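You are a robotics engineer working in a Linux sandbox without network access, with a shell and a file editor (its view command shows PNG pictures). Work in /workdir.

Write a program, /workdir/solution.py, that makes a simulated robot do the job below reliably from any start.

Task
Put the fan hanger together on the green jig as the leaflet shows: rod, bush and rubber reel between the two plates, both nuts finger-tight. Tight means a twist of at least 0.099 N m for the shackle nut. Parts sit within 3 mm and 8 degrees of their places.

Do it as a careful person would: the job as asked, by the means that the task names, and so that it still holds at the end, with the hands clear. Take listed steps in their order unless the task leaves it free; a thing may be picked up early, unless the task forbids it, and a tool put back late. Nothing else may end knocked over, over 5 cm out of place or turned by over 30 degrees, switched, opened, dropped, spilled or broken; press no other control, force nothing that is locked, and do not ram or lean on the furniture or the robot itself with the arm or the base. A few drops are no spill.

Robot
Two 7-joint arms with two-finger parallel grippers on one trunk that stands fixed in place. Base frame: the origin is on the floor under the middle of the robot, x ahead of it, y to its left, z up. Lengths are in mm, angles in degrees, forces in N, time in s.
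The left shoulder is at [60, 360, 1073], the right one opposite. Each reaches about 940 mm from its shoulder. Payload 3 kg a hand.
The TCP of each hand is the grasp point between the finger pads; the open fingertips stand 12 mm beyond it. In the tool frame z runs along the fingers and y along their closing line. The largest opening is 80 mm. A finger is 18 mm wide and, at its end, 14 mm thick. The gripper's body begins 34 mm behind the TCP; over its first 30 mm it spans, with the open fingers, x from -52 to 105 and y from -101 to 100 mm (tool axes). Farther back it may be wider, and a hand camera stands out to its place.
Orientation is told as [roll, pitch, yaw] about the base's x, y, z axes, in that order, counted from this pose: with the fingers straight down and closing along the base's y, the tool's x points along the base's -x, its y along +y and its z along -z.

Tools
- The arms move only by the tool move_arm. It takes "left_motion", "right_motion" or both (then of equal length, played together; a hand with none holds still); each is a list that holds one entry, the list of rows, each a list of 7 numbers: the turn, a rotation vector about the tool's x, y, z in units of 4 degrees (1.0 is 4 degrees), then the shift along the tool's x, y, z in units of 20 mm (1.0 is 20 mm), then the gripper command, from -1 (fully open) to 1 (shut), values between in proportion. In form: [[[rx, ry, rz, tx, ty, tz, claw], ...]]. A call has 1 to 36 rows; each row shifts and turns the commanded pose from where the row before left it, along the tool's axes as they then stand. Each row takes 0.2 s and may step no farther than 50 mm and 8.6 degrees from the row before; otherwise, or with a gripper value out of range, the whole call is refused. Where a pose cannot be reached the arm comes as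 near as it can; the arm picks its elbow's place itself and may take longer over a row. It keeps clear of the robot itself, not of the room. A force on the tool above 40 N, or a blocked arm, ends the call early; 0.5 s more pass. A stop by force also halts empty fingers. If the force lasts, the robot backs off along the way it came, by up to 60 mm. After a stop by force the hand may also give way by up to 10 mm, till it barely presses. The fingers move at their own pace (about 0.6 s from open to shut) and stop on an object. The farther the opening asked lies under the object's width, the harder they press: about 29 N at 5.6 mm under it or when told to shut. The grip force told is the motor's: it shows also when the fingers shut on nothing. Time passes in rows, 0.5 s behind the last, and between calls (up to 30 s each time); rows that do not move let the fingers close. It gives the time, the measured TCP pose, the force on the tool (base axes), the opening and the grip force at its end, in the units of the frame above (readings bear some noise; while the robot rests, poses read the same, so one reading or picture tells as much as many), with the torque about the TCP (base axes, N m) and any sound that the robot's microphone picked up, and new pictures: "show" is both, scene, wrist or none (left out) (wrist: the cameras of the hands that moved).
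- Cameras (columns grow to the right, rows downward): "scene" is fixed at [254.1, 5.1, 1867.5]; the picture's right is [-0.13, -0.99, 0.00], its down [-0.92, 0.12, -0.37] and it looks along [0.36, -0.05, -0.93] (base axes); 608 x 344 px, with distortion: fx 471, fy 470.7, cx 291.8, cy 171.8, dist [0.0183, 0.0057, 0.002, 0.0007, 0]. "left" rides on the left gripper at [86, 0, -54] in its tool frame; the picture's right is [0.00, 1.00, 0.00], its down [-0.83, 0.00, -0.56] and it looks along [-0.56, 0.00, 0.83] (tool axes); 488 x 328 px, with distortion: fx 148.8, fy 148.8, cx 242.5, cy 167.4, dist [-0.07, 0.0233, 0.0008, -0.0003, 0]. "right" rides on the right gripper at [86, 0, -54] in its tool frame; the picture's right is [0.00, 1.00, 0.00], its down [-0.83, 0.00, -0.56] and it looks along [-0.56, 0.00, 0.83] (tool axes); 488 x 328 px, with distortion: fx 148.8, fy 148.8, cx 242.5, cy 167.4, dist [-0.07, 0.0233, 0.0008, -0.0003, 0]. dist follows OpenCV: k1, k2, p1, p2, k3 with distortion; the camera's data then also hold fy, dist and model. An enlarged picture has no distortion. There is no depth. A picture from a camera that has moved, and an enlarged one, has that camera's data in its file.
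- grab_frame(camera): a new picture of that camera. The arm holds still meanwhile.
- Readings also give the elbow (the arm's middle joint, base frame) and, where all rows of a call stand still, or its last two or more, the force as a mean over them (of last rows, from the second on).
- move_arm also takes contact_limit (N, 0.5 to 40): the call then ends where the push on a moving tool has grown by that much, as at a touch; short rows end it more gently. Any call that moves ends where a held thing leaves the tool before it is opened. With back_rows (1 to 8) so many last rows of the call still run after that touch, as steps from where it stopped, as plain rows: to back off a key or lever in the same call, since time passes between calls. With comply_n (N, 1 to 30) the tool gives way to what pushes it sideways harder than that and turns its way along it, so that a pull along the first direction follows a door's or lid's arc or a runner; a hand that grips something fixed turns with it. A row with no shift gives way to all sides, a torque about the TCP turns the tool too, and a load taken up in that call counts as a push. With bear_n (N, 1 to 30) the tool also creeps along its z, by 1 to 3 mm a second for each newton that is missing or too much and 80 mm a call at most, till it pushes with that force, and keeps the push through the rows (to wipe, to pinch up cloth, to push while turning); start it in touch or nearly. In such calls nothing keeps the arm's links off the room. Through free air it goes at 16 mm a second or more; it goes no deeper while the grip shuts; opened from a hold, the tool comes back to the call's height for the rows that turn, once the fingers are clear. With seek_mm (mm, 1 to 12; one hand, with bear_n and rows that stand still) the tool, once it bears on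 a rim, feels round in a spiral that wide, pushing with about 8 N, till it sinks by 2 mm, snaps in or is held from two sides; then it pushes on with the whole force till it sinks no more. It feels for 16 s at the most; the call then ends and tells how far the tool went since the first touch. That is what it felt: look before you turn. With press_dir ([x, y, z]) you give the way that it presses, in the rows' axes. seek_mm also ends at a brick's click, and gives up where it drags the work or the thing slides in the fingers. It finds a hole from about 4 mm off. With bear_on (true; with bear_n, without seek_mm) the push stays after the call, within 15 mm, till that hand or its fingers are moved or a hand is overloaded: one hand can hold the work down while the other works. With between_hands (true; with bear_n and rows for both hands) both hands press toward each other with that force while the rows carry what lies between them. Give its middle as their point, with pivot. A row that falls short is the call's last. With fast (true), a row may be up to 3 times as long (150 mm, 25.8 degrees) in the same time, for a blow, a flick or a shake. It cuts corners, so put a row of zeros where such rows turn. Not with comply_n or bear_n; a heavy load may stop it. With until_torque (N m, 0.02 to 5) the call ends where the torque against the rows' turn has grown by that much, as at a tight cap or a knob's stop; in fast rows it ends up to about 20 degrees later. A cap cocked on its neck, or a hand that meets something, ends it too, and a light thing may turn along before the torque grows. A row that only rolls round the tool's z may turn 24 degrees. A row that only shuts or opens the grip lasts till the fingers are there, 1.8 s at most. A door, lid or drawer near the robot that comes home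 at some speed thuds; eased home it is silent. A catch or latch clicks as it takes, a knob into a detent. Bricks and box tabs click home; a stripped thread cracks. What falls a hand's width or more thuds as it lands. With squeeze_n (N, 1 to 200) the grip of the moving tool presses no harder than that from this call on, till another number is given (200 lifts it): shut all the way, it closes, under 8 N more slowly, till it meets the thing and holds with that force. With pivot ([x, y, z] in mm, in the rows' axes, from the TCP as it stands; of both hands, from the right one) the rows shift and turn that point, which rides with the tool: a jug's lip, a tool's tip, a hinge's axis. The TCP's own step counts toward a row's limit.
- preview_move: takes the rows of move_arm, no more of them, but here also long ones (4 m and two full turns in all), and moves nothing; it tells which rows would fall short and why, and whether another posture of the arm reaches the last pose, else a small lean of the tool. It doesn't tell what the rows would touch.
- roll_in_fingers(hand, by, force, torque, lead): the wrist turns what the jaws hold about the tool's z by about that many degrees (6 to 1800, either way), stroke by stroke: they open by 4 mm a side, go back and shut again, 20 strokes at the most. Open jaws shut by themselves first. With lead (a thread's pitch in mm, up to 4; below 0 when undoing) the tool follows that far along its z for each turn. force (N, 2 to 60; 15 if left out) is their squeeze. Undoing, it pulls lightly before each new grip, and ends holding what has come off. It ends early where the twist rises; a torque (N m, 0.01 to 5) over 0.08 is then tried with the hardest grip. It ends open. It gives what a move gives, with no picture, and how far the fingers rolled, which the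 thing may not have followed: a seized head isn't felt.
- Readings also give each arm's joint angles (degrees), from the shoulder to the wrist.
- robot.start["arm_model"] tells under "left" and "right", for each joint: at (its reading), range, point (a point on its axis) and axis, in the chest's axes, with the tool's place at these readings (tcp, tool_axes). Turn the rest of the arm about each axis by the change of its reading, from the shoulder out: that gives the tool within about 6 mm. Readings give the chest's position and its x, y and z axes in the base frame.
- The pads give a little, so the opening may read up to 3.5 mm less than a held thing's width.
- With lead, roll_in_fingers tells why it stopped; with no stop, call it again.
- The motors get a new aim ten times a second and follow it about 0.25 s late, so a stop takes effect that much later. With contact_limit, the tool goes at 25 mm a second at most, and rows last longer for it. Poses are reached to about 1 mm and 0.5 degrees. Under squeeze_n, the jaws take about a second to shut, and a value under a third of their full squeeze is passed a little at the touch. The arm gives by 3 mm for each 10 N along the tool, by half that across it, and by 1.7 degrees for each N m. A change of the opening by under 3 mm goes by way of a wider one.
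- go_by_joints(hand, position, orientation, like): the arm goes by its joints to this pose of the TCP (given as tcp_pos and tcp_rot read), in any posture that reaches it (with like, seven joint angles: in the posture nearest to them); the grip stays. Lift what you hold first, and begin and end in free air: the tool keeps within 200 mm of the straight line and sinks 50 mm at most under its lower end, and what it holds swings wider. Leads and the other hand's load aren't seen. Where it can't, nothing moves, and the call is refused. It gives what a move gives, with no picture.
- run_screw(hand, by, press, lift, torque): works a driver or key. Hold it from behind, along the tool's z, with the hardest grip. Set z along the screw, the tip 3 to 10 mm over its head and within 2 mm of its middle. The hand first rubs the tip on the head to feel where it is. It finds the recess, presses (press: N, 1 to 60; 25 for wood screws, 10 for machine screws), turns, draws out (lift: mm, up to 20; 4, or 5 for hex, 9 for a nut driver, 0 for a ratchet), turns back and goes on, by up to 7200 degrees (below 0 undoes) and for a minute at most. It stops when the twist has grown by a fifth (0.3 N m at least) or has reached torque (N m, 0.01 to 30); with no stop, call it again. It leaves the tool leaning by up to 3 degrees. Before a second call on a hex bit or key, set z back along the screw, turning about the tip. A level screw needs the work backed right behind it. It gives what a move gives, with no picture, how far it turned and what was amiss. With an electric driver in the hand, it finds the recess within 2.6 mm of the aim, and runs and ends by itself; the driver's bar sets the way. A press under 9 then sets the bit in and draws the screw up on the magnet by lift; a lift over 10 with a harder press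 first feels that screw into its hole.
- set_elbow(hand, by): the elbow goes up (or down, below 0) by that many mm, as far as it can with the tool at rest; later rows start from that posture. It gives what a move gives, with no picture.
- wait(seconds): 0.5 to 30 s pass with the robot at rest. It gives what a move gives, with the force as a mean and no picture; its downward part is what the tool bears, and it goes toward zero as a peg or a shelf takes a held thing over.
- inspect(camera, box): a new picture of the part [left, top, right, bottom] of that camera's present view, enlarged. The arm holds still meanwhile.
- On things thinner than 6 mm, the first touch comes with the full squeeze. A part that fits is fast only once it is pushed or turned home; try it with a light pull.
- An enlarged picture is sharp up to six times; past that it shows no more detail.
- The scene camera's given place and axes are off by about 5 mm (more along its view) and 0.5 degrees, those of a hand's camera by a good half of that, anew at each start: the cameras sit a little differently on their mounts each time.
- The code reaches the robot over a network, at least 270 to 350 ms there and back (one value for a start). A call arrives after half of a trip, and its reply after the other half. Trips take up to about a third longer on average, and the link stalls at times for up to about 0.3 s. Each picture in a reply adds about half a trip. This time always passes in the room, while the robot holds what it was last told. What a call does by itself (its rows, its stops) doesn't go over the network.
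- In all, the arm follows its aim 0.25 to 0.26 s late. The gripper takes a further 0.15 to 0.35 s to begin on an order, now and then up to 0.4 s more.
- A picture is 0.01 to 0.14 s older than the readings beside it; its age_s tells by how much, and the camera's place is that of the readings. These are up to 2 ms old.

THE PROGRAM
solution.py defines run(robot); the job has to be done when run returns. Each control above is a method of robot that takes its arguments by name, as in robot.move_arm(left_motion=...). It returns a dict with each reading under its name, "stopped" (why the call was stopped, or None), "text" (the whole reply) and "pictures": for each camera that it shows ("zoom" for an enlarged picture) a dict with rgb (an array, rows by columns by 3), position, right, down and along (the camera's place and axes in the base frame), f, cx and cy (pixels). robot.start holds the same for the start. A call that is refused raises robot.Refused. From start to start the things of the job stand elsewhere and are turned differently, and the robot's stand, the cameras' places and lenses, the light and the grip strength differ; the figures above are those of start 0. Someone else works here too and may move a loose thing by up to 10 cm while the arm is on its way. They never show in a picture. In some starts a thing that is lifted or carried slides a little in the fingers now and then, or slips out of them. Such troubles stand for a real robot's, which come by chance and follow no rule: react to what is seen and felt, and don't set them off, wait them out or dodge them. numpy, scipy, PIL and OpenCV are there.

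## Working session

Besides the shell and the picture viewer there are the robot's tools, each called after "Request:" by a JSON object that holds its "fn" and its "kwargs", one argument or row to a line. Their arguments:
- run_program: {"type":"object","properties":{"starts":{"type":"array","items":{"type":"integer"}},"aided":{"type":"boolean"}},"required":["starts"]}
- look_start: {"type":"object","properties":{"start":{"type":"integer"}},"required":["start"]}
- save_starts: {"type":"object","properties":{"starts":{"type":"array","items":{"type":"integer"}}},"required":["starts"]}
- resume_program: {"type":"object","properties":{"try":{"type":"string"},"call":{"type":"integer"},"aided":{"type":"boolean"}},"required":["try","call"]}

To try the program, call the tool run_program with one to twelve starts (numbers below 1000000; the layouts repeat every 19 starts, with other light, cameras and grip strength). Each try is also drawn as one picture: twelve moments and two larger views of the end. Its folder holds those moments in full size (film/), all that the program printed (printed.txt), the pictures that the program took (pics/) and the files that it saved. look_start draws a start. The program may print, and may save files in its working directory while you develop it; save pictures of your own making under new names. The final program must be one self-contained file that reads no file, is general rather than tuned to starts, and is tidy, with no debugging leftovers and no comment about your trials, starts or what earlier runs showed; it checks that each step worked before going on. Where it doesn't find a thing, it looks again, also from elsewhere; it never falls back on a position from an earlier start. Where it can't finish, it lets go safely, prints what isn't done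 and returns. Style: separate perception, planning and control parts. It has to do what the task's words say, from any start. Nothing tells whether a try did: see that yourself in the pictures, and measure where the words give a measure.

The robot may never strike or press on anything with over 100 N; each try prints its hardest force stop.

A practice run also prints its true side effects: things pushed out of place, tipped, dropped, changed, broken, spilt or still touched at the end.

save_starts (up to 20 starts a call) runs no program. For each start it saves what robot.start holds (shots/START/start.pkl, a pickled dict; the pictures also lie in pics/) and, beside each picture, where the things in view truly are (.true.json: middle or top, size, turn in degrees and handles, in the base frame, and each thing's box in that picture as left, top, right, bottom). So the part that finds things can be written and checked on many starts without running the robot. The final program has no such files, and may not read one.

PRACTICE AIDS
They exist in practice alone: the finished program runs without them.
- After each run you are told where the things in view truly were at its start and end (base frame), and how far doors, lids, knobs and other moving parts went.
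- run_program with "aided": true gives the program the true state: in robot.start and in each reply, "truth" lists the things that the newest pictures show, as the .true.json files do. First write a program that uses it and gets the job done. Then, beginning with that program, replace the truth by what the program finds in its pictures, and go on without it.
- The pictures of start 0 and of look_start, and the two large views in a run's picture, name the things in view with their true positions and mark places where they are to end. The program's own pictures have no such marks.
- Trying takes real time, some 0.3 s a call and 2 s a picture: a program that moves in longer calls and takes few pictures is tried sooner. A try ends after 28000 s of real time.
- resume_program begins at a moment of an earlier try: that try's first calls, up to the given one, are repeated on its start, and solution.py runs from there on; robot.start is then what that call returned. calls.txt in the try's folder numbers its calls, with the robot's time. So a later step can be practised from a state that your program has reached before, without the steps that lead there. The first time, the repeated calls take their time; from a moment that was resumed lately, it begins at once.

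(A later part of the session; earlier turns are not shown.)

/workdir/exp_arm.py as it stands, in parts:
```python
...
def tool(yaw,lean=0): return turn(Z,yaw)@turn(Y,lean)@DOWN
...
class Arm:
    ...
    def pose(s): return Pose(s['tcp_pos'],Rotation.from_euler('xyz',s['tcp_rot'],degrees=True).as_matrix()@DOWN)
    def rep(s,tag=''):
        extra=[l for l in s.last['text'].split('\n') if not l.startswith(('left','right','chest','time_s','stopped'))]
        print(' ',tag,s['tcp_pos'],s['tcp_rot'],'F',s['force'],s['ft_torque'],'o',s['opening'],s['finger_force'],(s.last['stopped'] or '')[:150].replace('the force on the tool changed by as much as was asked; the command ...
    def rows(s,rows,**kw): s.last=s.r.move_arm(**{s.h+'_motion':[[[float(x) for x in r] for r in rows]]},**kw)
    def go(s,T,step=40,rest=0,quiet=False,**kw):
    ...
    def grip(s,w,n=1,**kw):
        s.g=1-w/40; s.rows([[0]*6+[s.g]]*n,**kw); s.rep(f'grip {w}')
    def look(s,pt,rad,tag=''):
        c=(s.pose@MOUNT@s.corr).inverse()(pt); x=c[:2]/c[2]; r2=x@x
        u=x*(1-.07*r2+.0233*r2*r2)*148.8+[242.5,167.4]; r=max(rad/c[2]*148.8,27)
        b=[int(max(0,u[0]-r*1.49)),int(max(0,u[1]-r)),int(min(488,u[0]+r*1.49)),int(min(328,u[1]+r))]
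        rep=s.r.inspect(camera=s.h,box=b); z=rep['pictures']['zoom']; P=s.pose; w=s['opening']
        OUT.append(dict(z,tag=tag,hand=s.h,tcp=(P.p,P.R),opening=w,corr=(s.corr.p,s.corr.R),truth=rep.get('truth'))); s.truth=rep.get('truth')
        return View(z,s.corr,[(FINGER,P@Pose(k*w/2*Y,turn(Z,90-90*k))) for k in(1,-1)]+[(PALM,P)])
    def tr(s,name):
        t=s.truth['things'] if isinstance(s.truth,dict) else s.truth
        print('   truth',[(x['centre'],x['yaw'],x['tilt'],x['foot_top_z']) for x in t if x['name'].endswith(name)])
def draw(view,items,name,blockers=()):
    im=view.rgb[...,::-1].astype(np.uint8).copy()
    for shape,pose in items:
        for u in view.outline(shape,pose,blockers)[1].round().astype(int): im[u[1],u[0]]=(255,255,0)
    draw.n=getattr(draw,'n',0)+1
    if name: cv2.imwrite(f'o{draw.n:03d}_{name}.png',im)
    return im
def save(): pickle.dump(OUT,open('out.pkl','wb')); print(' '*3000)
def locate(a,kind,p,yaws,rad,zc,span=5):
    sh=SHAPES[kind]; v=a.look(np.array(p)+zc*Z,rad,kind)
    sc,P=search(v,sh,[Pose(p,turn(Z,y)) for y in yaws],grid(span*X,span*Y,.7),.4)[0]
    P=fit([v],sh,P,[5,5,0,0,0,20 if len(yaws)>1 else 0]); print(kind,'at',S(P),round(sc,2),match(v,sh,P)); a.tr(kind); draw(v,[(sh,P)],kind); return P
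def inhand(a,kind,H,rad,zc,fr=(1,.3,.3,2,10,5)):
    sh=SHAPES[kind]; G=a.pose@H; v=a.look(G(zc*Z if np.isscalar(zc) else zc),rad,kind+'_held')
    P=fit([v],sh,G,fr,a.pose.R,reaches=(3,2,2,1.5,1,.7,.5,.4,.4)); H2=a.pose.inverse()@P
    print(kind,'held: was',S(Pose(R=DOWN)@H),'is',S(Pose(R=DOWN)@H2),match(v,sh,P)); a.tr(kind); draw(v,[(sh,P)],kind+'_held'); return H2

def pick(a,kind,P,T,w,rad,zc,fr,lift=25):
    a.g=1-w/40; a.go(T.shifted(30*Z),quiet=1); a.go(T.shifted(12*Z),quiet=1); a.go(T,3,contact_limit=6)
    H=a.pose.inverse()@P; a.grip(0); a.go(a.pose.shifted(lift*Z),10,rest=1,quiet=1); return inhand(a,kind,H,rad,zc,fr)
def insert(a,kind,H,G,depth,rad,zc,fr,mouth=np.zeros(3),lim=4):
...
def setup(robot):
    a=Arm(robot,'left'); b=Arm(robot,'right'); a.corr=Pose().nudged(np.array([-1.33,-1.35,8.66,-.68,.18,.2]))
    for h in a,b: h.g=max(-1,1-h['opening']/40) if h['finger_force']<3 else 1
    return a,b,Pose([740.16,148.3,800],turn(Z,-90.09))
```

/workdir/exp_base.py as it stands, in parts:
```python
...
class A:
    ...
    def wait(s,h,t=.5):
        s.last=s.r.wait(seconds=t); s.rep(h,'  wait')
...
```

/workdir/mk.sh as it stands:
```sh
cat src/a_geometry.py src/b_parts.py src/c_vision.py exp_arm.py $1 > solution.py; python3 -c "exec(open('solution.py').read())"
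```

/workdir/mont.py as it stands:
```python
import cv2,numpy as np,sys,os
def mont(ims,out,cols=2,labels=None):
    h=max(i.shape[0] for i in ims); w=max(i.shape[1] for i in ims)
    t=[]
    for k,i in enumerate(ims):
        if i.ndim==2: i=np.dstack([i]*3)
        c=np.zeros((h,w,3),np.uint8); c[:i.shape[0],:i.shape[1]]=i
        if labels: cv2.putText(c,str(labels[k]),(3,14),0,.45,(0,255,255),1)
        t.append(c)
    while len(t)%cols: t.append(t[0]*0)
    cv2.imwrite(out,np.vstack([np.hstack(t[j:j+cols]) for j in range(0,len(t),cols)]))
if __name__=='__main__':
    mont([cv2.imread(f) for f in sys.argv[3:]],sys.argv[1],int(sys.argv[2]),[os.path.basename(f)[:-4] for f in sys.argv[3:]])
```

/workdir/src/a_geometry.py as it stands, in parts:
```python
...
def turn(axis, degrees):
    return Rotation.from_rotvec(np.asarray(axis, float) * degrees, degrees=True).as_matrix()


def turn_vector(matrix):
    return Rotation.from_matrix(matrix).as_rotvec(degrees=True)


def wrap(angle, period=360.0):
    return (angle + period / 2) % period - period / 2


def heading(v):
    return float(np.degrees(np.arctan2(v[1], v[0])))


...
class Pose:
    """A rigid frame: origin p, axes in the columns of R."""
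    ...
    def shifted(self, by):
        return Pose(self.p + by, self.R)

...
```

```bash
cd /workdir; cat runs/008_start0/printed.txt | grep -v "grip [1-9]" | sed 's/  */ /g; s/stopped in row \([0-9]*\) ([a-z]* hand)://; s/.s line, as far.*got//; s/\.0\([],)]\)/\1/g; s/F \[[^]]*\] \[[^]]*\]//' | cut -c1-200 | head -90; ls runs/008_start0/*.png | tr '\n' ' ' | sed 's/runs.008_start0.//g'
```

```text
plate at [661.44 324.66 816. ] [ -0. 0. -52.] 0.83 [0.85]
 truth [([697, 352, 817], -52, 0, [816, 819]), ([662, 324, 817], -52, 0, [816, 819])]
 go [661.44 324.66 825.5 ] [661.4, 324.9, 824.6] [0, 0, -52]  o 31.2 0.1 85.4 
 grip 0 [661.3, 324.9, 824.3] [0, 0, -52]  o 25.5 28.5 86.8 
plate held: was [ 0.22 -0.12 -8.6 ] [-0. 0. -0.] is [ 0.01 0.03 -8.74] [ 0.13 -0.12 0.05] [0.9]
 truth [([697, 352, 817], -52, 0, [816, 819]), ([661, 323, 842], -52, 0, [841, 844])]
plate held: was [ 0.01 0.03 -8.74] [ 0.13 -0.12 0.05] is [-1.85 -0.25 -9.63] [ 0.09 1.47 -0.22] [0.72]
 truth [([697, 352, 817], -52, 0, [816, 819]), ([741, 173, 855], -90, 0, [854, 857])]
 err 3 [ 0.22 -0.82 2.12]
 go [740.47 172.7 819.67] [740.8, 172.1, 863.2] [0.1, -1.6, -89.7]  o 25.2 28.8  TOUCH's line, as far along as th 101.0 
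 err [ 0.36 -0.62 1.52]
plate held: was [-1.85 -0.25 -9.63] [ 0.09 1.47 -0.22] is [ -1.73 -0.37 -10.14] [ 0.19 2.51 -0.21] [0.76]
 truth [([697, 352, 817], -52, 0, [816, 819]), ([740, 171, 856], -90, 0, [854, 858])]
 err 1 [-0.07 0.07 1.49]
 go [740.6 173.02 820.2 ] [740.1, 174, 824.7] [-0.5, -2.5, -90.2]  o 25.2 29.0  TOUCH's line, as far along as t 111.6 
 err [ -0.55 0.99 -37.5 ]
 truth [([697, 352, 817], -52, 0, [816, 819]), ([740, 173, 814], -90, 0, [813, 816])]
 truth [([740, 148, 830], -90, 0, [807, 852]), ([740, 200, 830], -30, 0, [807, 852])]
bush at [ 674.54 -103.75 800. ] [-0. -0. 0.] 0.81 [0.8]
 truth [([675, -104, 810], -116, 0, [800, 821])]
 go [ 674.54 -103.75 819. ] [675.3, -104.7, 820.3] [-0.1, -0.1, -20]  o 28.1 0.1 124.8 
 grip 0 [675.3, -104.2, 819.9] [-0.1, -0.1, -20]  o 11.3 29.2 126.2 
bush held: was [ -1.07 0.67 -20.3 ] [ 0.13 0.06 20. ] is [ 0.38 0.28 -20.41] [ 0.18 -2.03 20. ] [0.83]
 truth [([676, -104, 836], -116, 0, [825, 846])]
bush held: was [ 0.38 0.28 -20.41] [ 0.18 -2.03 20. ] is [ 0.9 0.28 -20.64] [-0.54 -2.09 20.02] [0.84]
 truth [([740, 201, 868], -116, 2, [858, 879])]
 err 3 [-1.08 -0.12 1.64]
 go [740.05 200.15 833.66] [740.4, 199.5, 835.6] [-0.3, 1.8, -19.9]  o 11.3 29.0 146.9 
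 err [ 0.46 -0.73 -37.06]
 truth [([739, 200, 826], -116, 0, [816, 837])]
 truth [([740, 148, 830], -90, 0, [807, 852]), ([740, 200, 830], -30, 0, [807, 852])]
 truth [([799, -133, 810], -105, 0, [800, 821])]
 go [ 799. -133. 850.] [764.7, -133.6, 867.5] [-0.4, 0, 44.9]  o 56.3 0.1  TOUCH's line, as far along as t 163.2 
 go [ 799. -133. 814.] [767.1, -133.4, 863.8] [-0.5, 0.1, 44.9]  o 56.3 0.2  TOUCH's line, as far along as t 164.7 
 grip 0 [767, -133.6, 863.9] [0.2, 0, 45]  o 0.0 22.8 166.3 
 go [ 675. -104. 812.] [673.9, -103.9, 812.3] [0.3, 0, 45.2]  o 0.0 22.6  TOUCH's line, as far along as 175.6 
reel at [ 673.12 -100.15 800. ] [0. 0. 0.] 0.01 [0.]
 truth [([799, -133, 810], -105, 0, [800, 821])]
reel at [ 670.7 -105.96 800. ] [-0. 0. 0.] 0.01 [0.01]
 truth [([799, -133, 810], -105, 0, [800, 821])]
reel at [ 680.24 -102.75 800. ] [-0. 0. -0.] 0.02 [0.01]
 truth [([799, -133, 810], -105, 0, [800, 821])]
 go [ 680.24 -102.75 814. ] [679.6, -103.3, 813.1] [-0.2, 0.4, -20.1]  o 54.5 0.1 204.9 
 grip 0 [679.6, -103.3, 813.2] [-0.2, 0.4, -20.1]  o 0.2 21.3 206.8 
reel held: was [ 0.5 0.79 -13.09] [ 0.05 -0.44 20.1 ] is [ 1.24 0.73 -13.05] [ 0.76 -1.87 20.08] [0.04]
 truth [([799, -133, 810], -105, 0, [800, 821])]
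reel held: was [ 1.24 0.73 -13.05] [ 0.76 -1.87 20.08] is [ 2.44 0.76 -12.95] [ 0.5 -3.73 20.1 ] [0.06]
 truth [([799, -133, 810], -105, 0, [800, 821])]
 err 1 [ 0.07 -0.14 1.71]
 go [738.54 200.54 826.09] [738.9, 199.9, 864.5] [-1.7, 3.3, -20]  o 0.2 21.2  TOUCH's line, as far along as th 220.5 
 err [ 0.37 -0.63 -0.59]
reel held: was [ 2.44 0.76 -12.95] [ 0.5 -3.73 20.1 ] is [ 2.72 0.75 -12.96] [ 0.09 -3.87 20.12] [0.02]
 truth [([799, -133, 810], -105, 0, [800, 821])]
 err 1 [-0.06 0.28 1.17]
 go [738.31 200.55 826.12] [739.2, 200.6, 864.5] [-1.8, 3.7, -20]  o 0.2 21.9  TOUCH's line, as far along as th 226.6 
 err [ 0.84 -0.02 -0.63]
reel held: was [ 2.72 0.75 -12.96] [ 0.09 -3.87 20.12] is [ 2.95 0.75 -12.99] [-0.09 -4.73 20.14] [0.04]
 truth [([799, -133, 810], -105, 0, [800, 821])]
 err 1 [ 0.23 -0.05 1.39]
 go [738.3 200.59 826.2 ] [738.3, 201, 864.6] [-1.5, 4.8, -20]  o 0.2 21.5  TOUCH's line, as far along as th 232.8 
 err [-0.07 0.45 -0.61]
reel held: was [ 2.95 0.75 -12.99] [-0.09 -4.73 20.14] is [ 2.35 0.74 -13.09] [ 0.36 -2.87 20.11] [0.03]
 truth [([799, -133, 810], -105, 0, [800, 821])]
 err 3 [-0.36 0.31 2.12]
 go [738.44 200.5 826.19] [738.7, 200.9, 864.4] [-1.6, 2.1, -20.1]  o 0.2 21.8  TOUCH's line, as far along as th 241.3 
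 err [ 0.34 0.31 -0.78]
 truth [([799, -133, 810], -105, 0, [800, 821])]
 truth [([740, 148, 830], -90, 0, [807, 852]), ([740, 200, 830], -30, 0, [807, 852])]
rod [599.52 36.11 825.68] [ 0.07 -0.1 -82.46]
 truth [([600, 36, 826], -82, 0, [815, 836])]
 go [596.63 57.92 828.65] [596.1, 58.1, 828.3] [0, 0.1, -82.5]  o 38.2 0.1 255.3 
 grip 0 [595.9, 58.2, 828.4] [0, 0.1, -82.5]  o 20.3 29.3 256.9 
rod held: was [22.26 0.52 -2.58] [ 0.07 -0.2 0.04] is [22.46 -0.26 -2.76] [-0.12 -0.51 0.11] [0.98]
 truth [([598, 36, 849], -82, 0, [839, 860])]
rod held: was [22.46 -0.26 -2.76] [-0.12 -0.51 0.11] is [22.19 -0.39 -2.73] [ 0.15 -0.28 0.12] [0.98]
 truth [([742, 45, 868], -90, 0, [857, 880])]
 err 1 [-0.25 0.18 0.82]
 go [740.48 68.47 826.34] [739.9, 68.5, 829] [0.1, 0.2, -90.1]  o 20.3 29.0  TOUCH's line, as far along as t 273.6 
 err [ -0.67 0.01 -36.45]
 truth [([740, 46, 827], -90, 1, [816, 837])]
 truth [([740, 148, 830], -90, 0, [807, 852]), ([740, 200, 830], -30, 0, [807, 852])]
plate at [696.93 352.33 816. ] [ -0. 0. -52.01] 0.85 [0.85]
 truth [([697, 352, 817], -52, 0, [816, 819]), ([740, 173, 814], -90, 0, [813, 816])]
 go [696.93 352.33 825.5 ] [695, 352.6, 825.3] [0, 0, -51.9]  o 31.1 0.1 286.6 
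 grip 0 [695, 352.6, 825.4] [0, 0, -51.9]  o 25.3 28.9 288.0 
plate held: was [ 1.4 1.35 -9.3 ] [-0. 0. -0.11] is [ 1.19 -0.23 -9.54] [-0.04 -0.07 0.01] [0.9]
 truth [([697, 350, 843], -52, 0, [841, 845]), ([740, 173, 814], -90, 0, [813, 816])]
plate held: was [ 1.19 -0.23 -9.54] [-0.04 -0.07 0.01] is [ 1.39 -0.27 -9.73] [-0.01 -0.03 -0.02] [0.83]
 truth [([740, 174, 859], -90, 0, [858, 861]), ([740, 173, 814], -90, 0, [813, 816])]
 err 2 [0.25 0.21 1.27]
film.png o001_plate.png o002_plate_held.png o003_plate_held.png o004_plate_held.png o005_placed.png o006_bush.png o007_bush_held.png o008_bush_held.png o009_placed.png o010_reel.png o011_reel.png o012_reel.png o013_reel_held.png o014_reel_held.png o015_reel_held.png o016_reel_held.png o017_reel_held.png o018_placed.png o019_rod_held.png o020_rod_held.png o021_placed.png o022_plate.png o023_plate_held.png o024_plate_held.png o025_placed.png 
```

```bash
cd /workdir; R=runs/008_start0; python3 -c "
import pickle,cv2
o=pickle.load(open('$R/out.pkl','rb'))
z=[z for z in o if z['hand']=='right'][0]; cv2.imwrite('v/reel.png',z['rgb'][...,::-1])"; ls $R/film; python3 mont.py v/a.png 3 $R/o00[2378]*.png $R/o02[05]*.png v/reel.png $R/film/04*.png $R/film/05*.png;  tail -8 $R/printed.txt | cut -c1-200
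```

```text
00_0s.png
01_22s.png
02_46s.png
03_66s.png
04_83s.png
05_99s.png
06_125s.png
07_155s.png
08_186s.png
09_222s.png
10_275s.png
11_307s.png
   truth [([740.0, 174.0, 859.0], -90.0, 0, [858.0, 861.0]), ([740.0, 173.0, 814.0], -90.0, 0, [813.0, 816.0])]
  err 2 [0.25 0.21 1.27]
  go [740.47 175.68 843.73] [741.0, 175.9, 846.2] [0.0, 0.0, -90.4] F [0.1, 0.2, -0.6] [-0.02, -0.03, -0.01] o 25.3 28.8 stopped in row 13 (left hand): TOUCH's line, as far along as t 303.1 
  err [  0.52   0.21 -15.53]
  grip 34 [741.0, 175.9, 846.2] [0.0, 0.0, -90.4] F [-0.4, 0.2, 0.5] [0.0, 0.02, -0.02] o 34.3 0.0  304.4 
   truth [([741.0, 174.0, 838.0], -90.0, 0, [837.0, 840.0]), ([740.0, 173.0, 814.0], -90.0, 0, [813.0, 816.0])]
   truth [([740.0, 148.0, 830.0], -90.0, 0, [807.0, 852.0]), ([740.0, 200.0, 830.0], -30.0, 0, [807.0, 852.0])]
                                                                                                                                                                                                        
```

View /workdir/v/a.png

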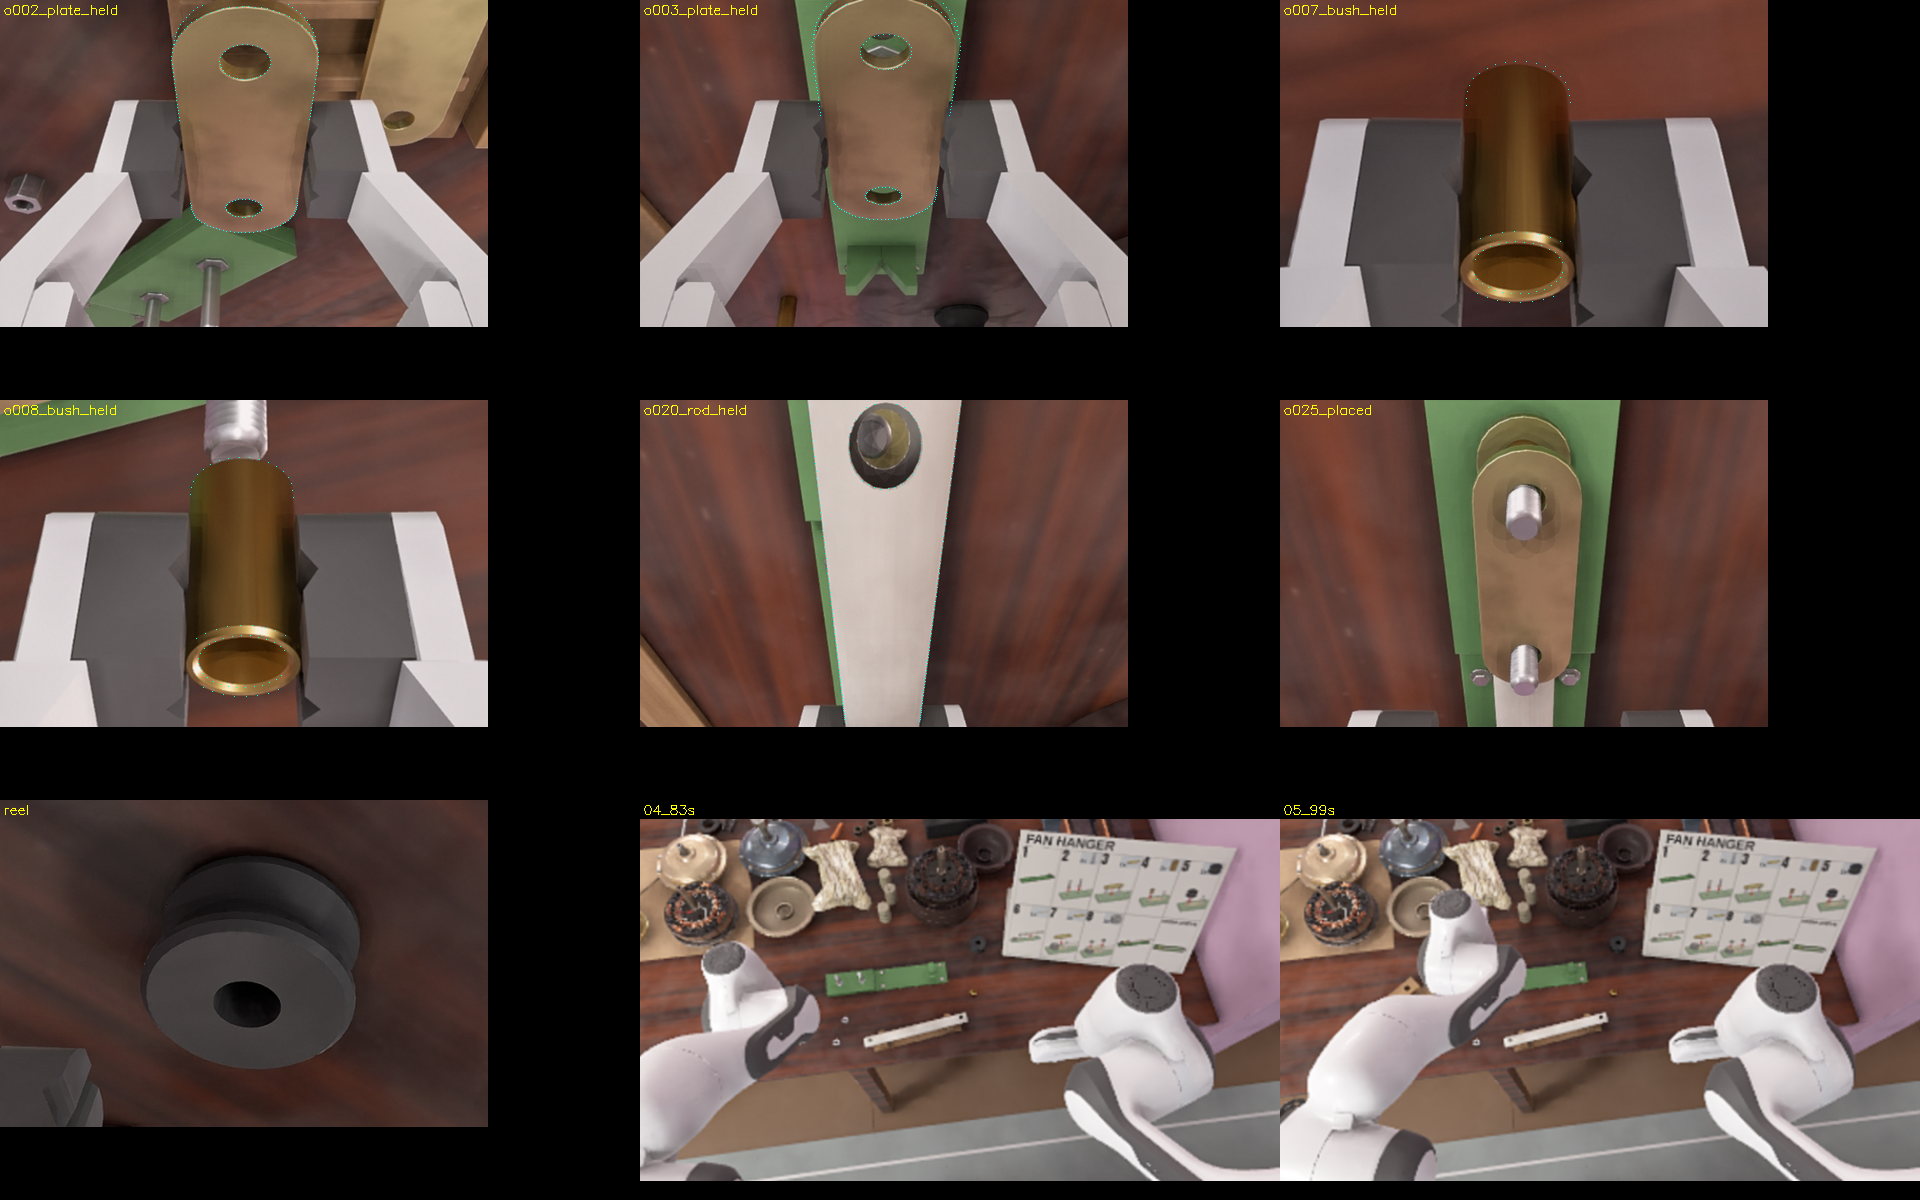

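```bash
cd /workdir; sed -i "s/\[:150\].replace('the force on the tool changed by as much as was asked; the commanded pose now lies on the row','TOUCH')/.split('; the commanded')[0].replace('the force on the tool changed by as much as was asked','TOUCH')/" exp_arm.py; cat > e3.py <<'EOF'
def run(robot):
    a,b,J=setup(robot)
    for k,p in enumerate(([650,192,800],[599,214,800])):
        a.go(Pose(np.array(p)+[5,0,85],tool(0)),quiet=1); a.go(Pose(np.array(p)+[5,0,60],tool(0)),rest=2,quiet=1)
        P=locate(a,'nut',p,range(-30,30,6),16,5); yaw=wrap(heading(P.R[:,0]),60); fr=(1,.3,1,1,3,1)
        H=pick(a,'nut',P,Pose(P(13.3*Z),tool(yaw)),26,12,5,fr)
        v=a.look(J([-26,0,45]),40,'tips')
        G=Pose(J([-52*(1-k),0,52]),turn(Z,heading(P.R[:,0])-yaw))
        H=insert(a,'nut',H,G,4,12,5,fr,lim=3); inhand(a,'nut',H,12,5,fr); print('CALL after placing nut',a.last['time_s'])
        if k==0:
            for i in range(6):
                t0=time.time()
                a.last=robot.roll_in_fingers(hand='left',by=360 if i==0 else 1800,lead=1.25,torque=0.15,force=15); a.rep('roll'); print(time.time()-t0, a.last['text'].split('\n')[0])
                draw(a.look(G.p-5*Z,16,'roll'),[],'roll'); a.tr('nut')
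                if a.last['stopped']: break
        else:
            def spin(deg,**kw):
                n=int(np.ceil(abs(deg)/20)); a.rows([[0,0,deg/n/4,0,0,max(deg,0)/n/360*1.25/20,a.g]]*n,**kw); a.rep(f'spin {deg}')
            spin(60,bear_n=3,until_torque=.12); a.look(G.p-5*Z,16,'roll'); a.tr('nut')
            for i in range(3):
                a.grip(22); spin(-120); a.grip(0); spin(120,until_torque=.12); draw(a.look(G.p-5*Z,16,'roll'),[],'spin'); a.tr('nut')
        a.grip(30); a.go(a.pose.shifted(40*Z),10,rest=2,quiet=1); draw(a.look(J([-26,0,40]),40,'done'),[],'done'); a.tr('nut'); a.tr('plate'); a.tr('bolt')
    save()
EOF
sh mk.sh e3.py
```

```text
(no output)
```

Request:
{"fn": "resume_program", "kwargs": {
  "try": "008_start0",
  "call": 188,
  "aided": true
}}

```text
start 0: the program ran to its end; ended at 545 s after 67 calls; force stops 0; side effects: none; picture: runs/009_start0/film.png
truly, at the start (base frame, mm): white down rod middle [600.0, 36.0, 826.0], turned -82.0 degrees; shackle bolt middle [676.0, 225.0, 822.0], turned -107.0 degrees; shackle plate middle [697.0, 352.0, 817.0], turned -52.0 degrees; shackle bolt middle [579.0, 390.0, 822.0], turned -8.0 degrees; shackle plate middle [662.0, 324.0, 817.0], turned -52.0 degrees; brass reel bush middle [675.0, -104.0, 810.0], turned -116.0 degrees; rubber hanger reel middle [799.0, -133.0, 810.0], turned -105.0 degrees; shackle nut middle [650.0, 192.0, 804.0], turned 98.0 degrees; shackle nut middle [599.0, 214.0, 804.0], turned 83.0 degrees; wooden rod rest middle [600.0, 36.0, 812.0], turned -82.0 degrees; wooden parts board middle [696.0, 351.0, 808.0], turned -52.0 degrees
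truly, at the end (base frame, mm): white down rod middle [740.0, 46.0, 827.0], turned -90.0 degrees; shackle bolt middle [740.0, 148.0, 830.0], turned -97.0 degrees; shackle plate middle [740.0, 174.0, 836.0], turned -90.0 degrees; shackle bolt middle [740.0, 200.0, 830.0], turned -33.0 degrees; shackle plate middle [740.0, 174.0, 814.0], turned -91.0 degrees; brass reel bush middle [588.0, -149.0, 810.0], turned -116.0 degrees; rubber hanger reel middle [799.0, -133.0, 810.0], turned -105.0 degrees; shackle nut middle [740.0, 200.0, 844.0], turned 87.0 degrees; shackle nut middle [740.0, 148.0, 851.0], turned 31.0 degrees; spent capacitor middle [905.0, 80.0, 827.0], turned -130.0 degrees; wooden rod rest middle [600.0, 36.0, 812.0], turned -83.0 degrees; wooden parts board middle [696.0, 351.0, 808.0], turned -52.0 degrees; spent capacitor middle [955.0, 60.0, 827.0], turned 160.0 degrees; spent capacitor middle [1000.0, 70.0, 827.0], turned 90.0 degrees; beige motor cover middle [953.0, 325.0, 817.0], turned 90.0 degrees; burnt stator middle [945.0, -65.0, 919.0], turned 90.0 degrees
```

```bash
cd /workdir; R=runs/009_start0; cat $R/printed.txt | grep -v "grip [1-9]" | sed 's/  */ /g; s/stopped in row \([0-9]*\) ([a-z]* hand)://; s/\.0\([],)]\)/\1/g;' | cut -c1-330 | head -90; python3 mont.py v/a.png 3 $(ls $R/o0*.png | sed -n '3,5p;7p;11p;$p')
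```

```text
nut at [649.12 192.53 800. ] [-0. -0. 7.41] 0.81 [0.89]
 truth [([650, 192, 804], 98, 0, [800, 809]), ([599, 214, 804], 83, 0, [800, 809])]
 go [649.12 192.53 813.3 ] [648.7, 192.4, 814.9] [0.3, -0.1, 7.3] F [0.3, -0.3, 0.6] [-0.01, 0, -0.02] o 25.4 0.0 315.6 
 grip 0 [648.7, 192.4, 815] [0.3, -0.1, 7.8] F [1, 0, 0.3] [-0.01, 0.01, 0] o 12.2 29.4 317.0 
nut held: was [ 0.41 0. -14.9 ] [-0.3 0.1 0.11] is [ 0.4 -0.18 -15.64] [-0.15 0.01 0.19] [0.85]
 truth [([649, 192, 829], 98, 0, [825, 834]), ([599, 214, 804], 83, 0, [800, 809])]
nut held: was [ 0.4 -0.18 -15.64] [-0.15 0.01 0.19] is [ 0.56 -0.07 -15.55] [-0.28 -0.19 0.11] [0.78]
 truth [([740, 201, 863], 90, 0, [858, 867]), ([599, 214, 804], 83, 0, [800, 809])]
 err 1 [-0.29 -0.14 2.05]
 go [739.73 200.3 860.55] [739.8, 200.4, 862.6] [0.5, 0.4, -0.1] F [-0.3, -1, -0.2] [0.01, 0.02, 0.01] o 12.2 28.4  TOUCH 329.5 
 err [ 0.01 0.16 -4.95]
nut held: was [ 0.56 -0.07 -15.55] [-0.28 -0.19 0.11] is [ 0.48 -0.03 -15.76] [-0.34 -0.28 -0.02] [0.78]
 truth [([740, 200, 852], 90, 1, [847, 856]), ([599, 214, 804], 83, 0, [800, 809])]
CALL after placing nut 329.5
 roll [740.5, 200.7, 861.7] [-0.1, -0.1, 179.6] F [-0.4, 0.4, 0] [0.01, 0.02, 0] o 20.4 0.1 349.6 ['fingers rolled: 360.0', 'strokes: 3']
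29.439409255981445 time_s: 349.6
 truth [([740, 200, 851], 91, 1, [846, 855]), ([599, 214, 804], 83, 0, [800, 809])]
 roll [739.7, 199.8, 859.6] [-0.8, 0.2, 139] F [1.3, 0.2, -0.4] [0.02, 0.01, 0.05] o 21.6 0.0 410.3 ['fingers rolled: 940.0', 'strokes: 6']
74.3174147605896 time_s: 410.3
 truth [([740, 200, 847], -129, 0, [843, 852]), ([599, 214, 804], 83, 0, [800, 809])]
 roll [739, 198.9, 858.2] [-0.7, 0.9, -146.1] F [0, 0.5, -0.3] [0.02, 0, -0.02] o 21.2 0.0 the twist at the wrist rose to the torque asked for 485.3 ['fingers rolled: 863.0', 'strokes: 8']
89.18035888671875 time_s: 485.3
 truth [([740, 200, 844], 84, 0, [840, 849]), ([599, 214, 804], 83, 0, [800, 809])]
 truth [([740, 200, 844], 84, 0, [840, 849]), ([599, 214, 804], 83, 0, [800, 809])]
 truth [([740, 175, 835], -90, 16, [822, 848]), ([740, 174, 815], -91, 0, [813, 816])]
 truth [([740, 149, 830], -90, 1, [807, 852]), ([740, 200, 830], -36, 0, [807, 852])]
nut at [598.86 213.93 800. ] [ 0. -0. -7.46] 0.82 [0.89]
 truth [([740, 200, 844], 84, 0, [840, 849]), ([599, 214, 804], 83, 0, [800, 809])]
 go [598.86 213.93 813.3 ] [600.3, 214.9, 813] [0, 0.2, -7.5] F [0.2, 0.8, 0.2] [0.04, -0.05, 0] o 25.9 0.1 500.5 
 grip 0 [600.3, 214.8, 812.5] [0, 0.3, -7.5] F [0.1, 0.1, -0.1] [-0.01, -0.04, -0.04] o 12.1 28.5 501.9 
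nut held: was [ -1.26 -1.15 -13. ] [-0. -0.2 0.04] is [ -0.95 -0.44 -12.37] [-0.68 -1.38 -0.31] [0.73]
 truth [([740, 200, 844], 84, 0, [840, 849]), ([599, 214, 830], 83, 0, [826, 835])]
nut held: was [ -0.95 -0.44 -12.37] [-0.68 -1.38 -0.31] is [ -0.71 -0.24 -12.31] [-0.93 -0.73 -0.08] [0.77]
 truth [([740, 200, 844], 84, 0, [840, 849]), ([742, 148, 861], 90, 1, [856, 866])]
 err 3 [ 0.09 -0.88 1.31]
 go [741.03 148.34 857.3 ] [740.9, 147.2, 863.9] [0.7, 1, -0.3] F [-0.3, -1.2, 0.3] [0.01, 0.03, 0] o 12.1 29.3  TOUCH 516.6 
 err [-0.19 -1.18 -0.4 ]
nut held: was [ -0.71 -0.24 -12.31] [-0.93 -0.73 -0.08] is [ -0.72 -0.08 -12.55] [-1.07 -0.8 0.15] [0.76]
 truth [([740, 200, 844], 84, 1, [840, 849]), ([740, 147, 856], 90, 1, [852, 861])]
CALL after placing nut 516.6
 spin 60 [740.3, 147.7, 860.8] [-0.1, 1.2, -60.1] F [0, -0.3, -0.4] [0.02, -0.01, 0] o 12.1 29.4 518.6 
 truth [([740, 200, 844], 84, 1, [840, 849]), ([740, 148, 853], 30, 1, [849, 858])]
 spin -120 [740.7, 148.2, 861.7] [1.1, -0.1, 60.5] F [0.4, -0.4, 0] [0, 0.02, 0] o 22.6 0.1 522.4 
 grip 0 [740.6, 147.5, 860.6] [1.2, -0.5, 60] F [0, 0.5, -0.5] [0.02, 0.01, -0.01] o 12.7 28.8 523.9 
 spin 120 [740.5, 147.9, 860.2] [-0.1, 1.1, -60.1] F [0.5, -0.3, -0.3] [0.03, 0.02, -0.01] o 12.7 29.4 525.9 
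 truth [([740, 199, 845], 85, 2, [840, 849]), ([741, 147, 852], -90, 1, [847, 856])]
 spin -120 [740.6, 147.7, 860.2] [1.1, -0.2, 60.3] F [-0.2, 0, 0.6] [-0.01, 0, -0.01] o 22.6 0.1 529.7 
 grip 0 [740.8, 147.9, 860.2] [1.1, -0.2, 60] F [-0.1, 0.8, 0.4] [-0.01, -0.03, 0.04] o 12.3 29.4 531.5 
 spin 120 [740.8, 147.9, 859.8] [-0.2, 1.2, -60] F [-0.4, -2.2, -0.1] [-0.1, 0.02, -0.02] o 12.3 29.6 533.5 
 truth [([740, 199, 844], 86, 1, [840, 849]), ([741, 148, 851], 150, 1, [846, 856])]
 spin -120 [741.4, 147.5, 860.2] [1.1, -0.2, 60.5] F [-0.1, -0.1, 1.2] [0, -0.02, 0.01] o 22.7 0.0 537.5 
 grip 0 [741.4, 147.4, 860.2] [1.1, -0.2, 60] F [-0.6, 1.5, -0.1] [-0.01, 0, 0] o 12.5 29.5 539.0 
 spin 120 [740.7, 147.5, 859.6] [-0.1, 1, -60.3] F [-2.4, -1.1, 2.4] [-0.14, 0.06, 0.01] o 12.5 28.6 541.0 
 truth [([740, 199, 844], 87, 1, [840, 849]), ([741, 148, 851], 30, 1, [846, 855])]
 truth [([740, 200, 844], 87, 0, [840, 849]), ([740, 148, 851], 31, 0, [846, 855])]
 truth [([740, 174, 836], -90, 12, [826, 846]), ([740, 174, 814], -91, 0, [813, 816])]
 truth [([740, 148, 830], -97, 0, [807, 852]), ([740, 200, 830], -33, 0, [807, 852])]
 
```

View /workdir/v/a.png

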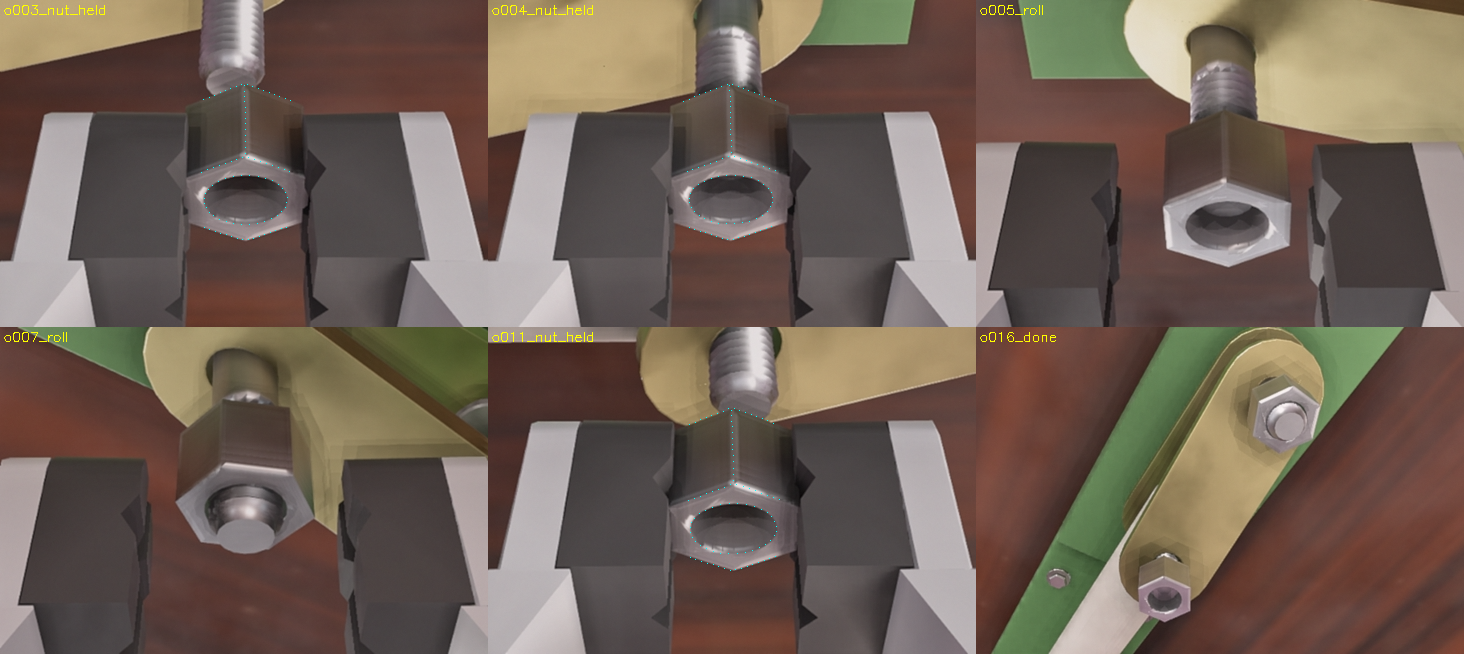

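```bash
cd /workdir; cat > e4.py <<'EOF'
def prev(a,T):
    P=a.pose; rv=turn_vector(P.R.T@T.R); n=6; R=P.R; rows=[]
    for i in range(n):
        rows.append([float(x) for x in [*(rv/n/4),*(R.T@(T.p-P.p)/n/20),a.g]]); R=R@turn(rv/n,1)
    return a.r.preview_move(**{a.h+'_motion':[rows]})['text']
def run(robot):
    a,b,J=setup(robot)
    p=[599,214,800]
    a.go(Pose(np.array(p)+[5,0,85],tool(0)),quiet=1); a.go(Pose(np.array(p)+[5,0,60],tool(0)),rest=2,quiet=1)
    P=locate(a,'nut',p,range(-30,30,6),16,5); yaw=wrap(heading(P.R[:,0]),60); fr=(1,.3,1,1,3,1)
    H=pick(a,'nut',P,Pose(P(13.3*Z),tool(yaw)),26,12,5,fr)
    G=Pose(J([0,0,52]),turn(Z,heading(P.R[:,0])-yaw+60))
    H=insert(a,'nut',H,G,8,12,5,fr,lim=3); H=inhand(a,'nut',H,12,5,fr)
    N=a.pose@H; z=N.p[2]; yaw=wrap(heading(N.R[:,0])-60,60)+60
    def spin(deg,step=23,**kw):
        n=int(np.ceil(abs(deg)/step)); a.rows([[0,0,deg/n/4,0,0,max(deg,0)/n/360*1.25/20,a.g]]*n,**kw)
    a.grip(24)
    for i in range(11):
        t0=time.time()
        a.go(Pose([*J.p[:2],z+13.5],tool(yaw)),quiet=1); a.g=1; a.rows([[0]*6+[1]]); spin(240,until_torque=.09); a.rep(f'spin {time.time()-t0:.1f} z={z+13.5-1.25*240/360:.1f}'); z-=1.25*240/360
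        if a.last['stopped']: break
        a.g=1-24/40; a.rows([[0]*6+[a.g]]); spin(-240)
    a.look(G.p-5*Z,16,'roll'); a.tr('nut'); a.tr('bolt')
    for i in range(14):
        a.last=robot.wait(seconds=2); a.rep('w')
        if abs(a['ft_torque'][2])>.4: break
        spin(3)
    a.look(G.p-5*Z,16,'roll'); a.tr('nut'); a.tr('bolt')
    a.grip(30); a.go(a.pose.shifted(40*Z),10,rest=2,quiet=1); draw(a.look(J([-26,0,40]),40,'done'),[],'done'); a.tr('nut'); a.tr('plate'); a.tr('bolt')
    a.go(Pose([760,360,900],tool(0)),quiet=1)
    for zz in(815,865):
      for lean in (0,-10,-30):
        for d in (700,706,710,713,716,719,725):
            l=np.radians(-lean); dz=zz+207*np.cos(l)-88*np.sin(l)-1073; x=60+np.sqrt(d*d-dz*dz)+207*np.sin(l)+88*np.cos(l)
            t=prev(a,Pose([x,360,zz],tool(0,lean)))
            if 'every' not in t: print(zz,lean,d,round(x),t); break
    for x in (840,850,855,860,864): a.go(Pose([x,360,900],tool(0)),rest=2); print(a['joint angles'])
    save()
EOF
sh mk.sh e4.py
```

```text
(no output)
```

Request:
{"fn": "resume_program", "kwargs": {
  "try": "008_start0",
  "call": 188,
  "aided": true
}}

```text
start 0: the program ran to its end; ended at 507 s after 147 calls; force stops 0; side effects: none; picture: runs/010_start0/film.png
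truly, at the start (base frame, mm): white down rod middle [600.0, 36.0, 826.0], turned -82.0 degrees; shackle bolt middle [676.0, 225.0, 822.0], turned -107.0 degrees; shackle plate middle [697.0, 352.0, 817.0], turned -52.0 degrees; shackle bolt middle [579.0, 390.0, 822.0], turned -8.0 degrees; shackle plate middle [662.0, 324.0, 817.0], turned -52.0 degrees; brass reel bush middle [675.0, -104.0, 810.0], turned -116.0 degrees; rubber hanger reel middle [799.0, -133.0, 810.0], turned -105.0 degrees; shackle nut middle [650.0, 192.0, 804.0], turned 98.0 degrees; shackle nut middle [599.0, 214.0, 804.0], turned 83.0 degrees; wooden rod rest middle [600.0, 36.0, 812.0], turned -82.0 degrees; wooden parts board middle [696.0, 351.0, 808.0], turned -52.0 degrees
truly, at the end (base frame, mm): white down rod middle [740.0, 46.0, 826.0], turned -90.0 degrees; shackle bolt middle [740.0, 148.0, 830.0], turned -100.0 degrees; shackle plate middle [740.0, 174.0, 838.0], turned -91.0 degrees; shackle bolt middle [740.0, 200.0, 830.0], turned -31.0 degrees; shackle plate middle [740.0, 174.0, 814.0], turned -91.0 degrees; brass reel bush middle [588.0, -149.0, 810.0], turned -116.0 degrees; rubber hanger reel middle [799.0, -133.0, 810.0], turned -105.0 degrees; shackle nut middle [650.0, 192.0, 804.0], turned 98.0 degrees; shackle nut middle [740.0, 148.0, 844.0], turned 64.0 degrees; beige motor cover middle [953.0, 325.0, 817.0], turned 90.0 degrees; wound stator middle [948.0, 508.0, 879.0], turned 100.0 degrees; wooden parts board middle [696.0, 351.0, 808.0], turned -52.0 degrees; grey motor cover middle [948.0, 508.0, 818.0], turned 90.0 degrees; slot wedge bag middle [1027.0, 185.0, 836.0]; slate fan motor shaft middle [1132.0, 345.0, 920.0], turned to 0.0 degrees (shut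 0.0, open 360.0); slate fan motor middle [1132.0, 345.0, 833.0], turned 140.0 degrees
truly, parts that move: slate fan motor shaft turns from 0 (shut) to 360 (open) degrees: 0 at the start, 0 to 0 on the way, 0 at the end
```

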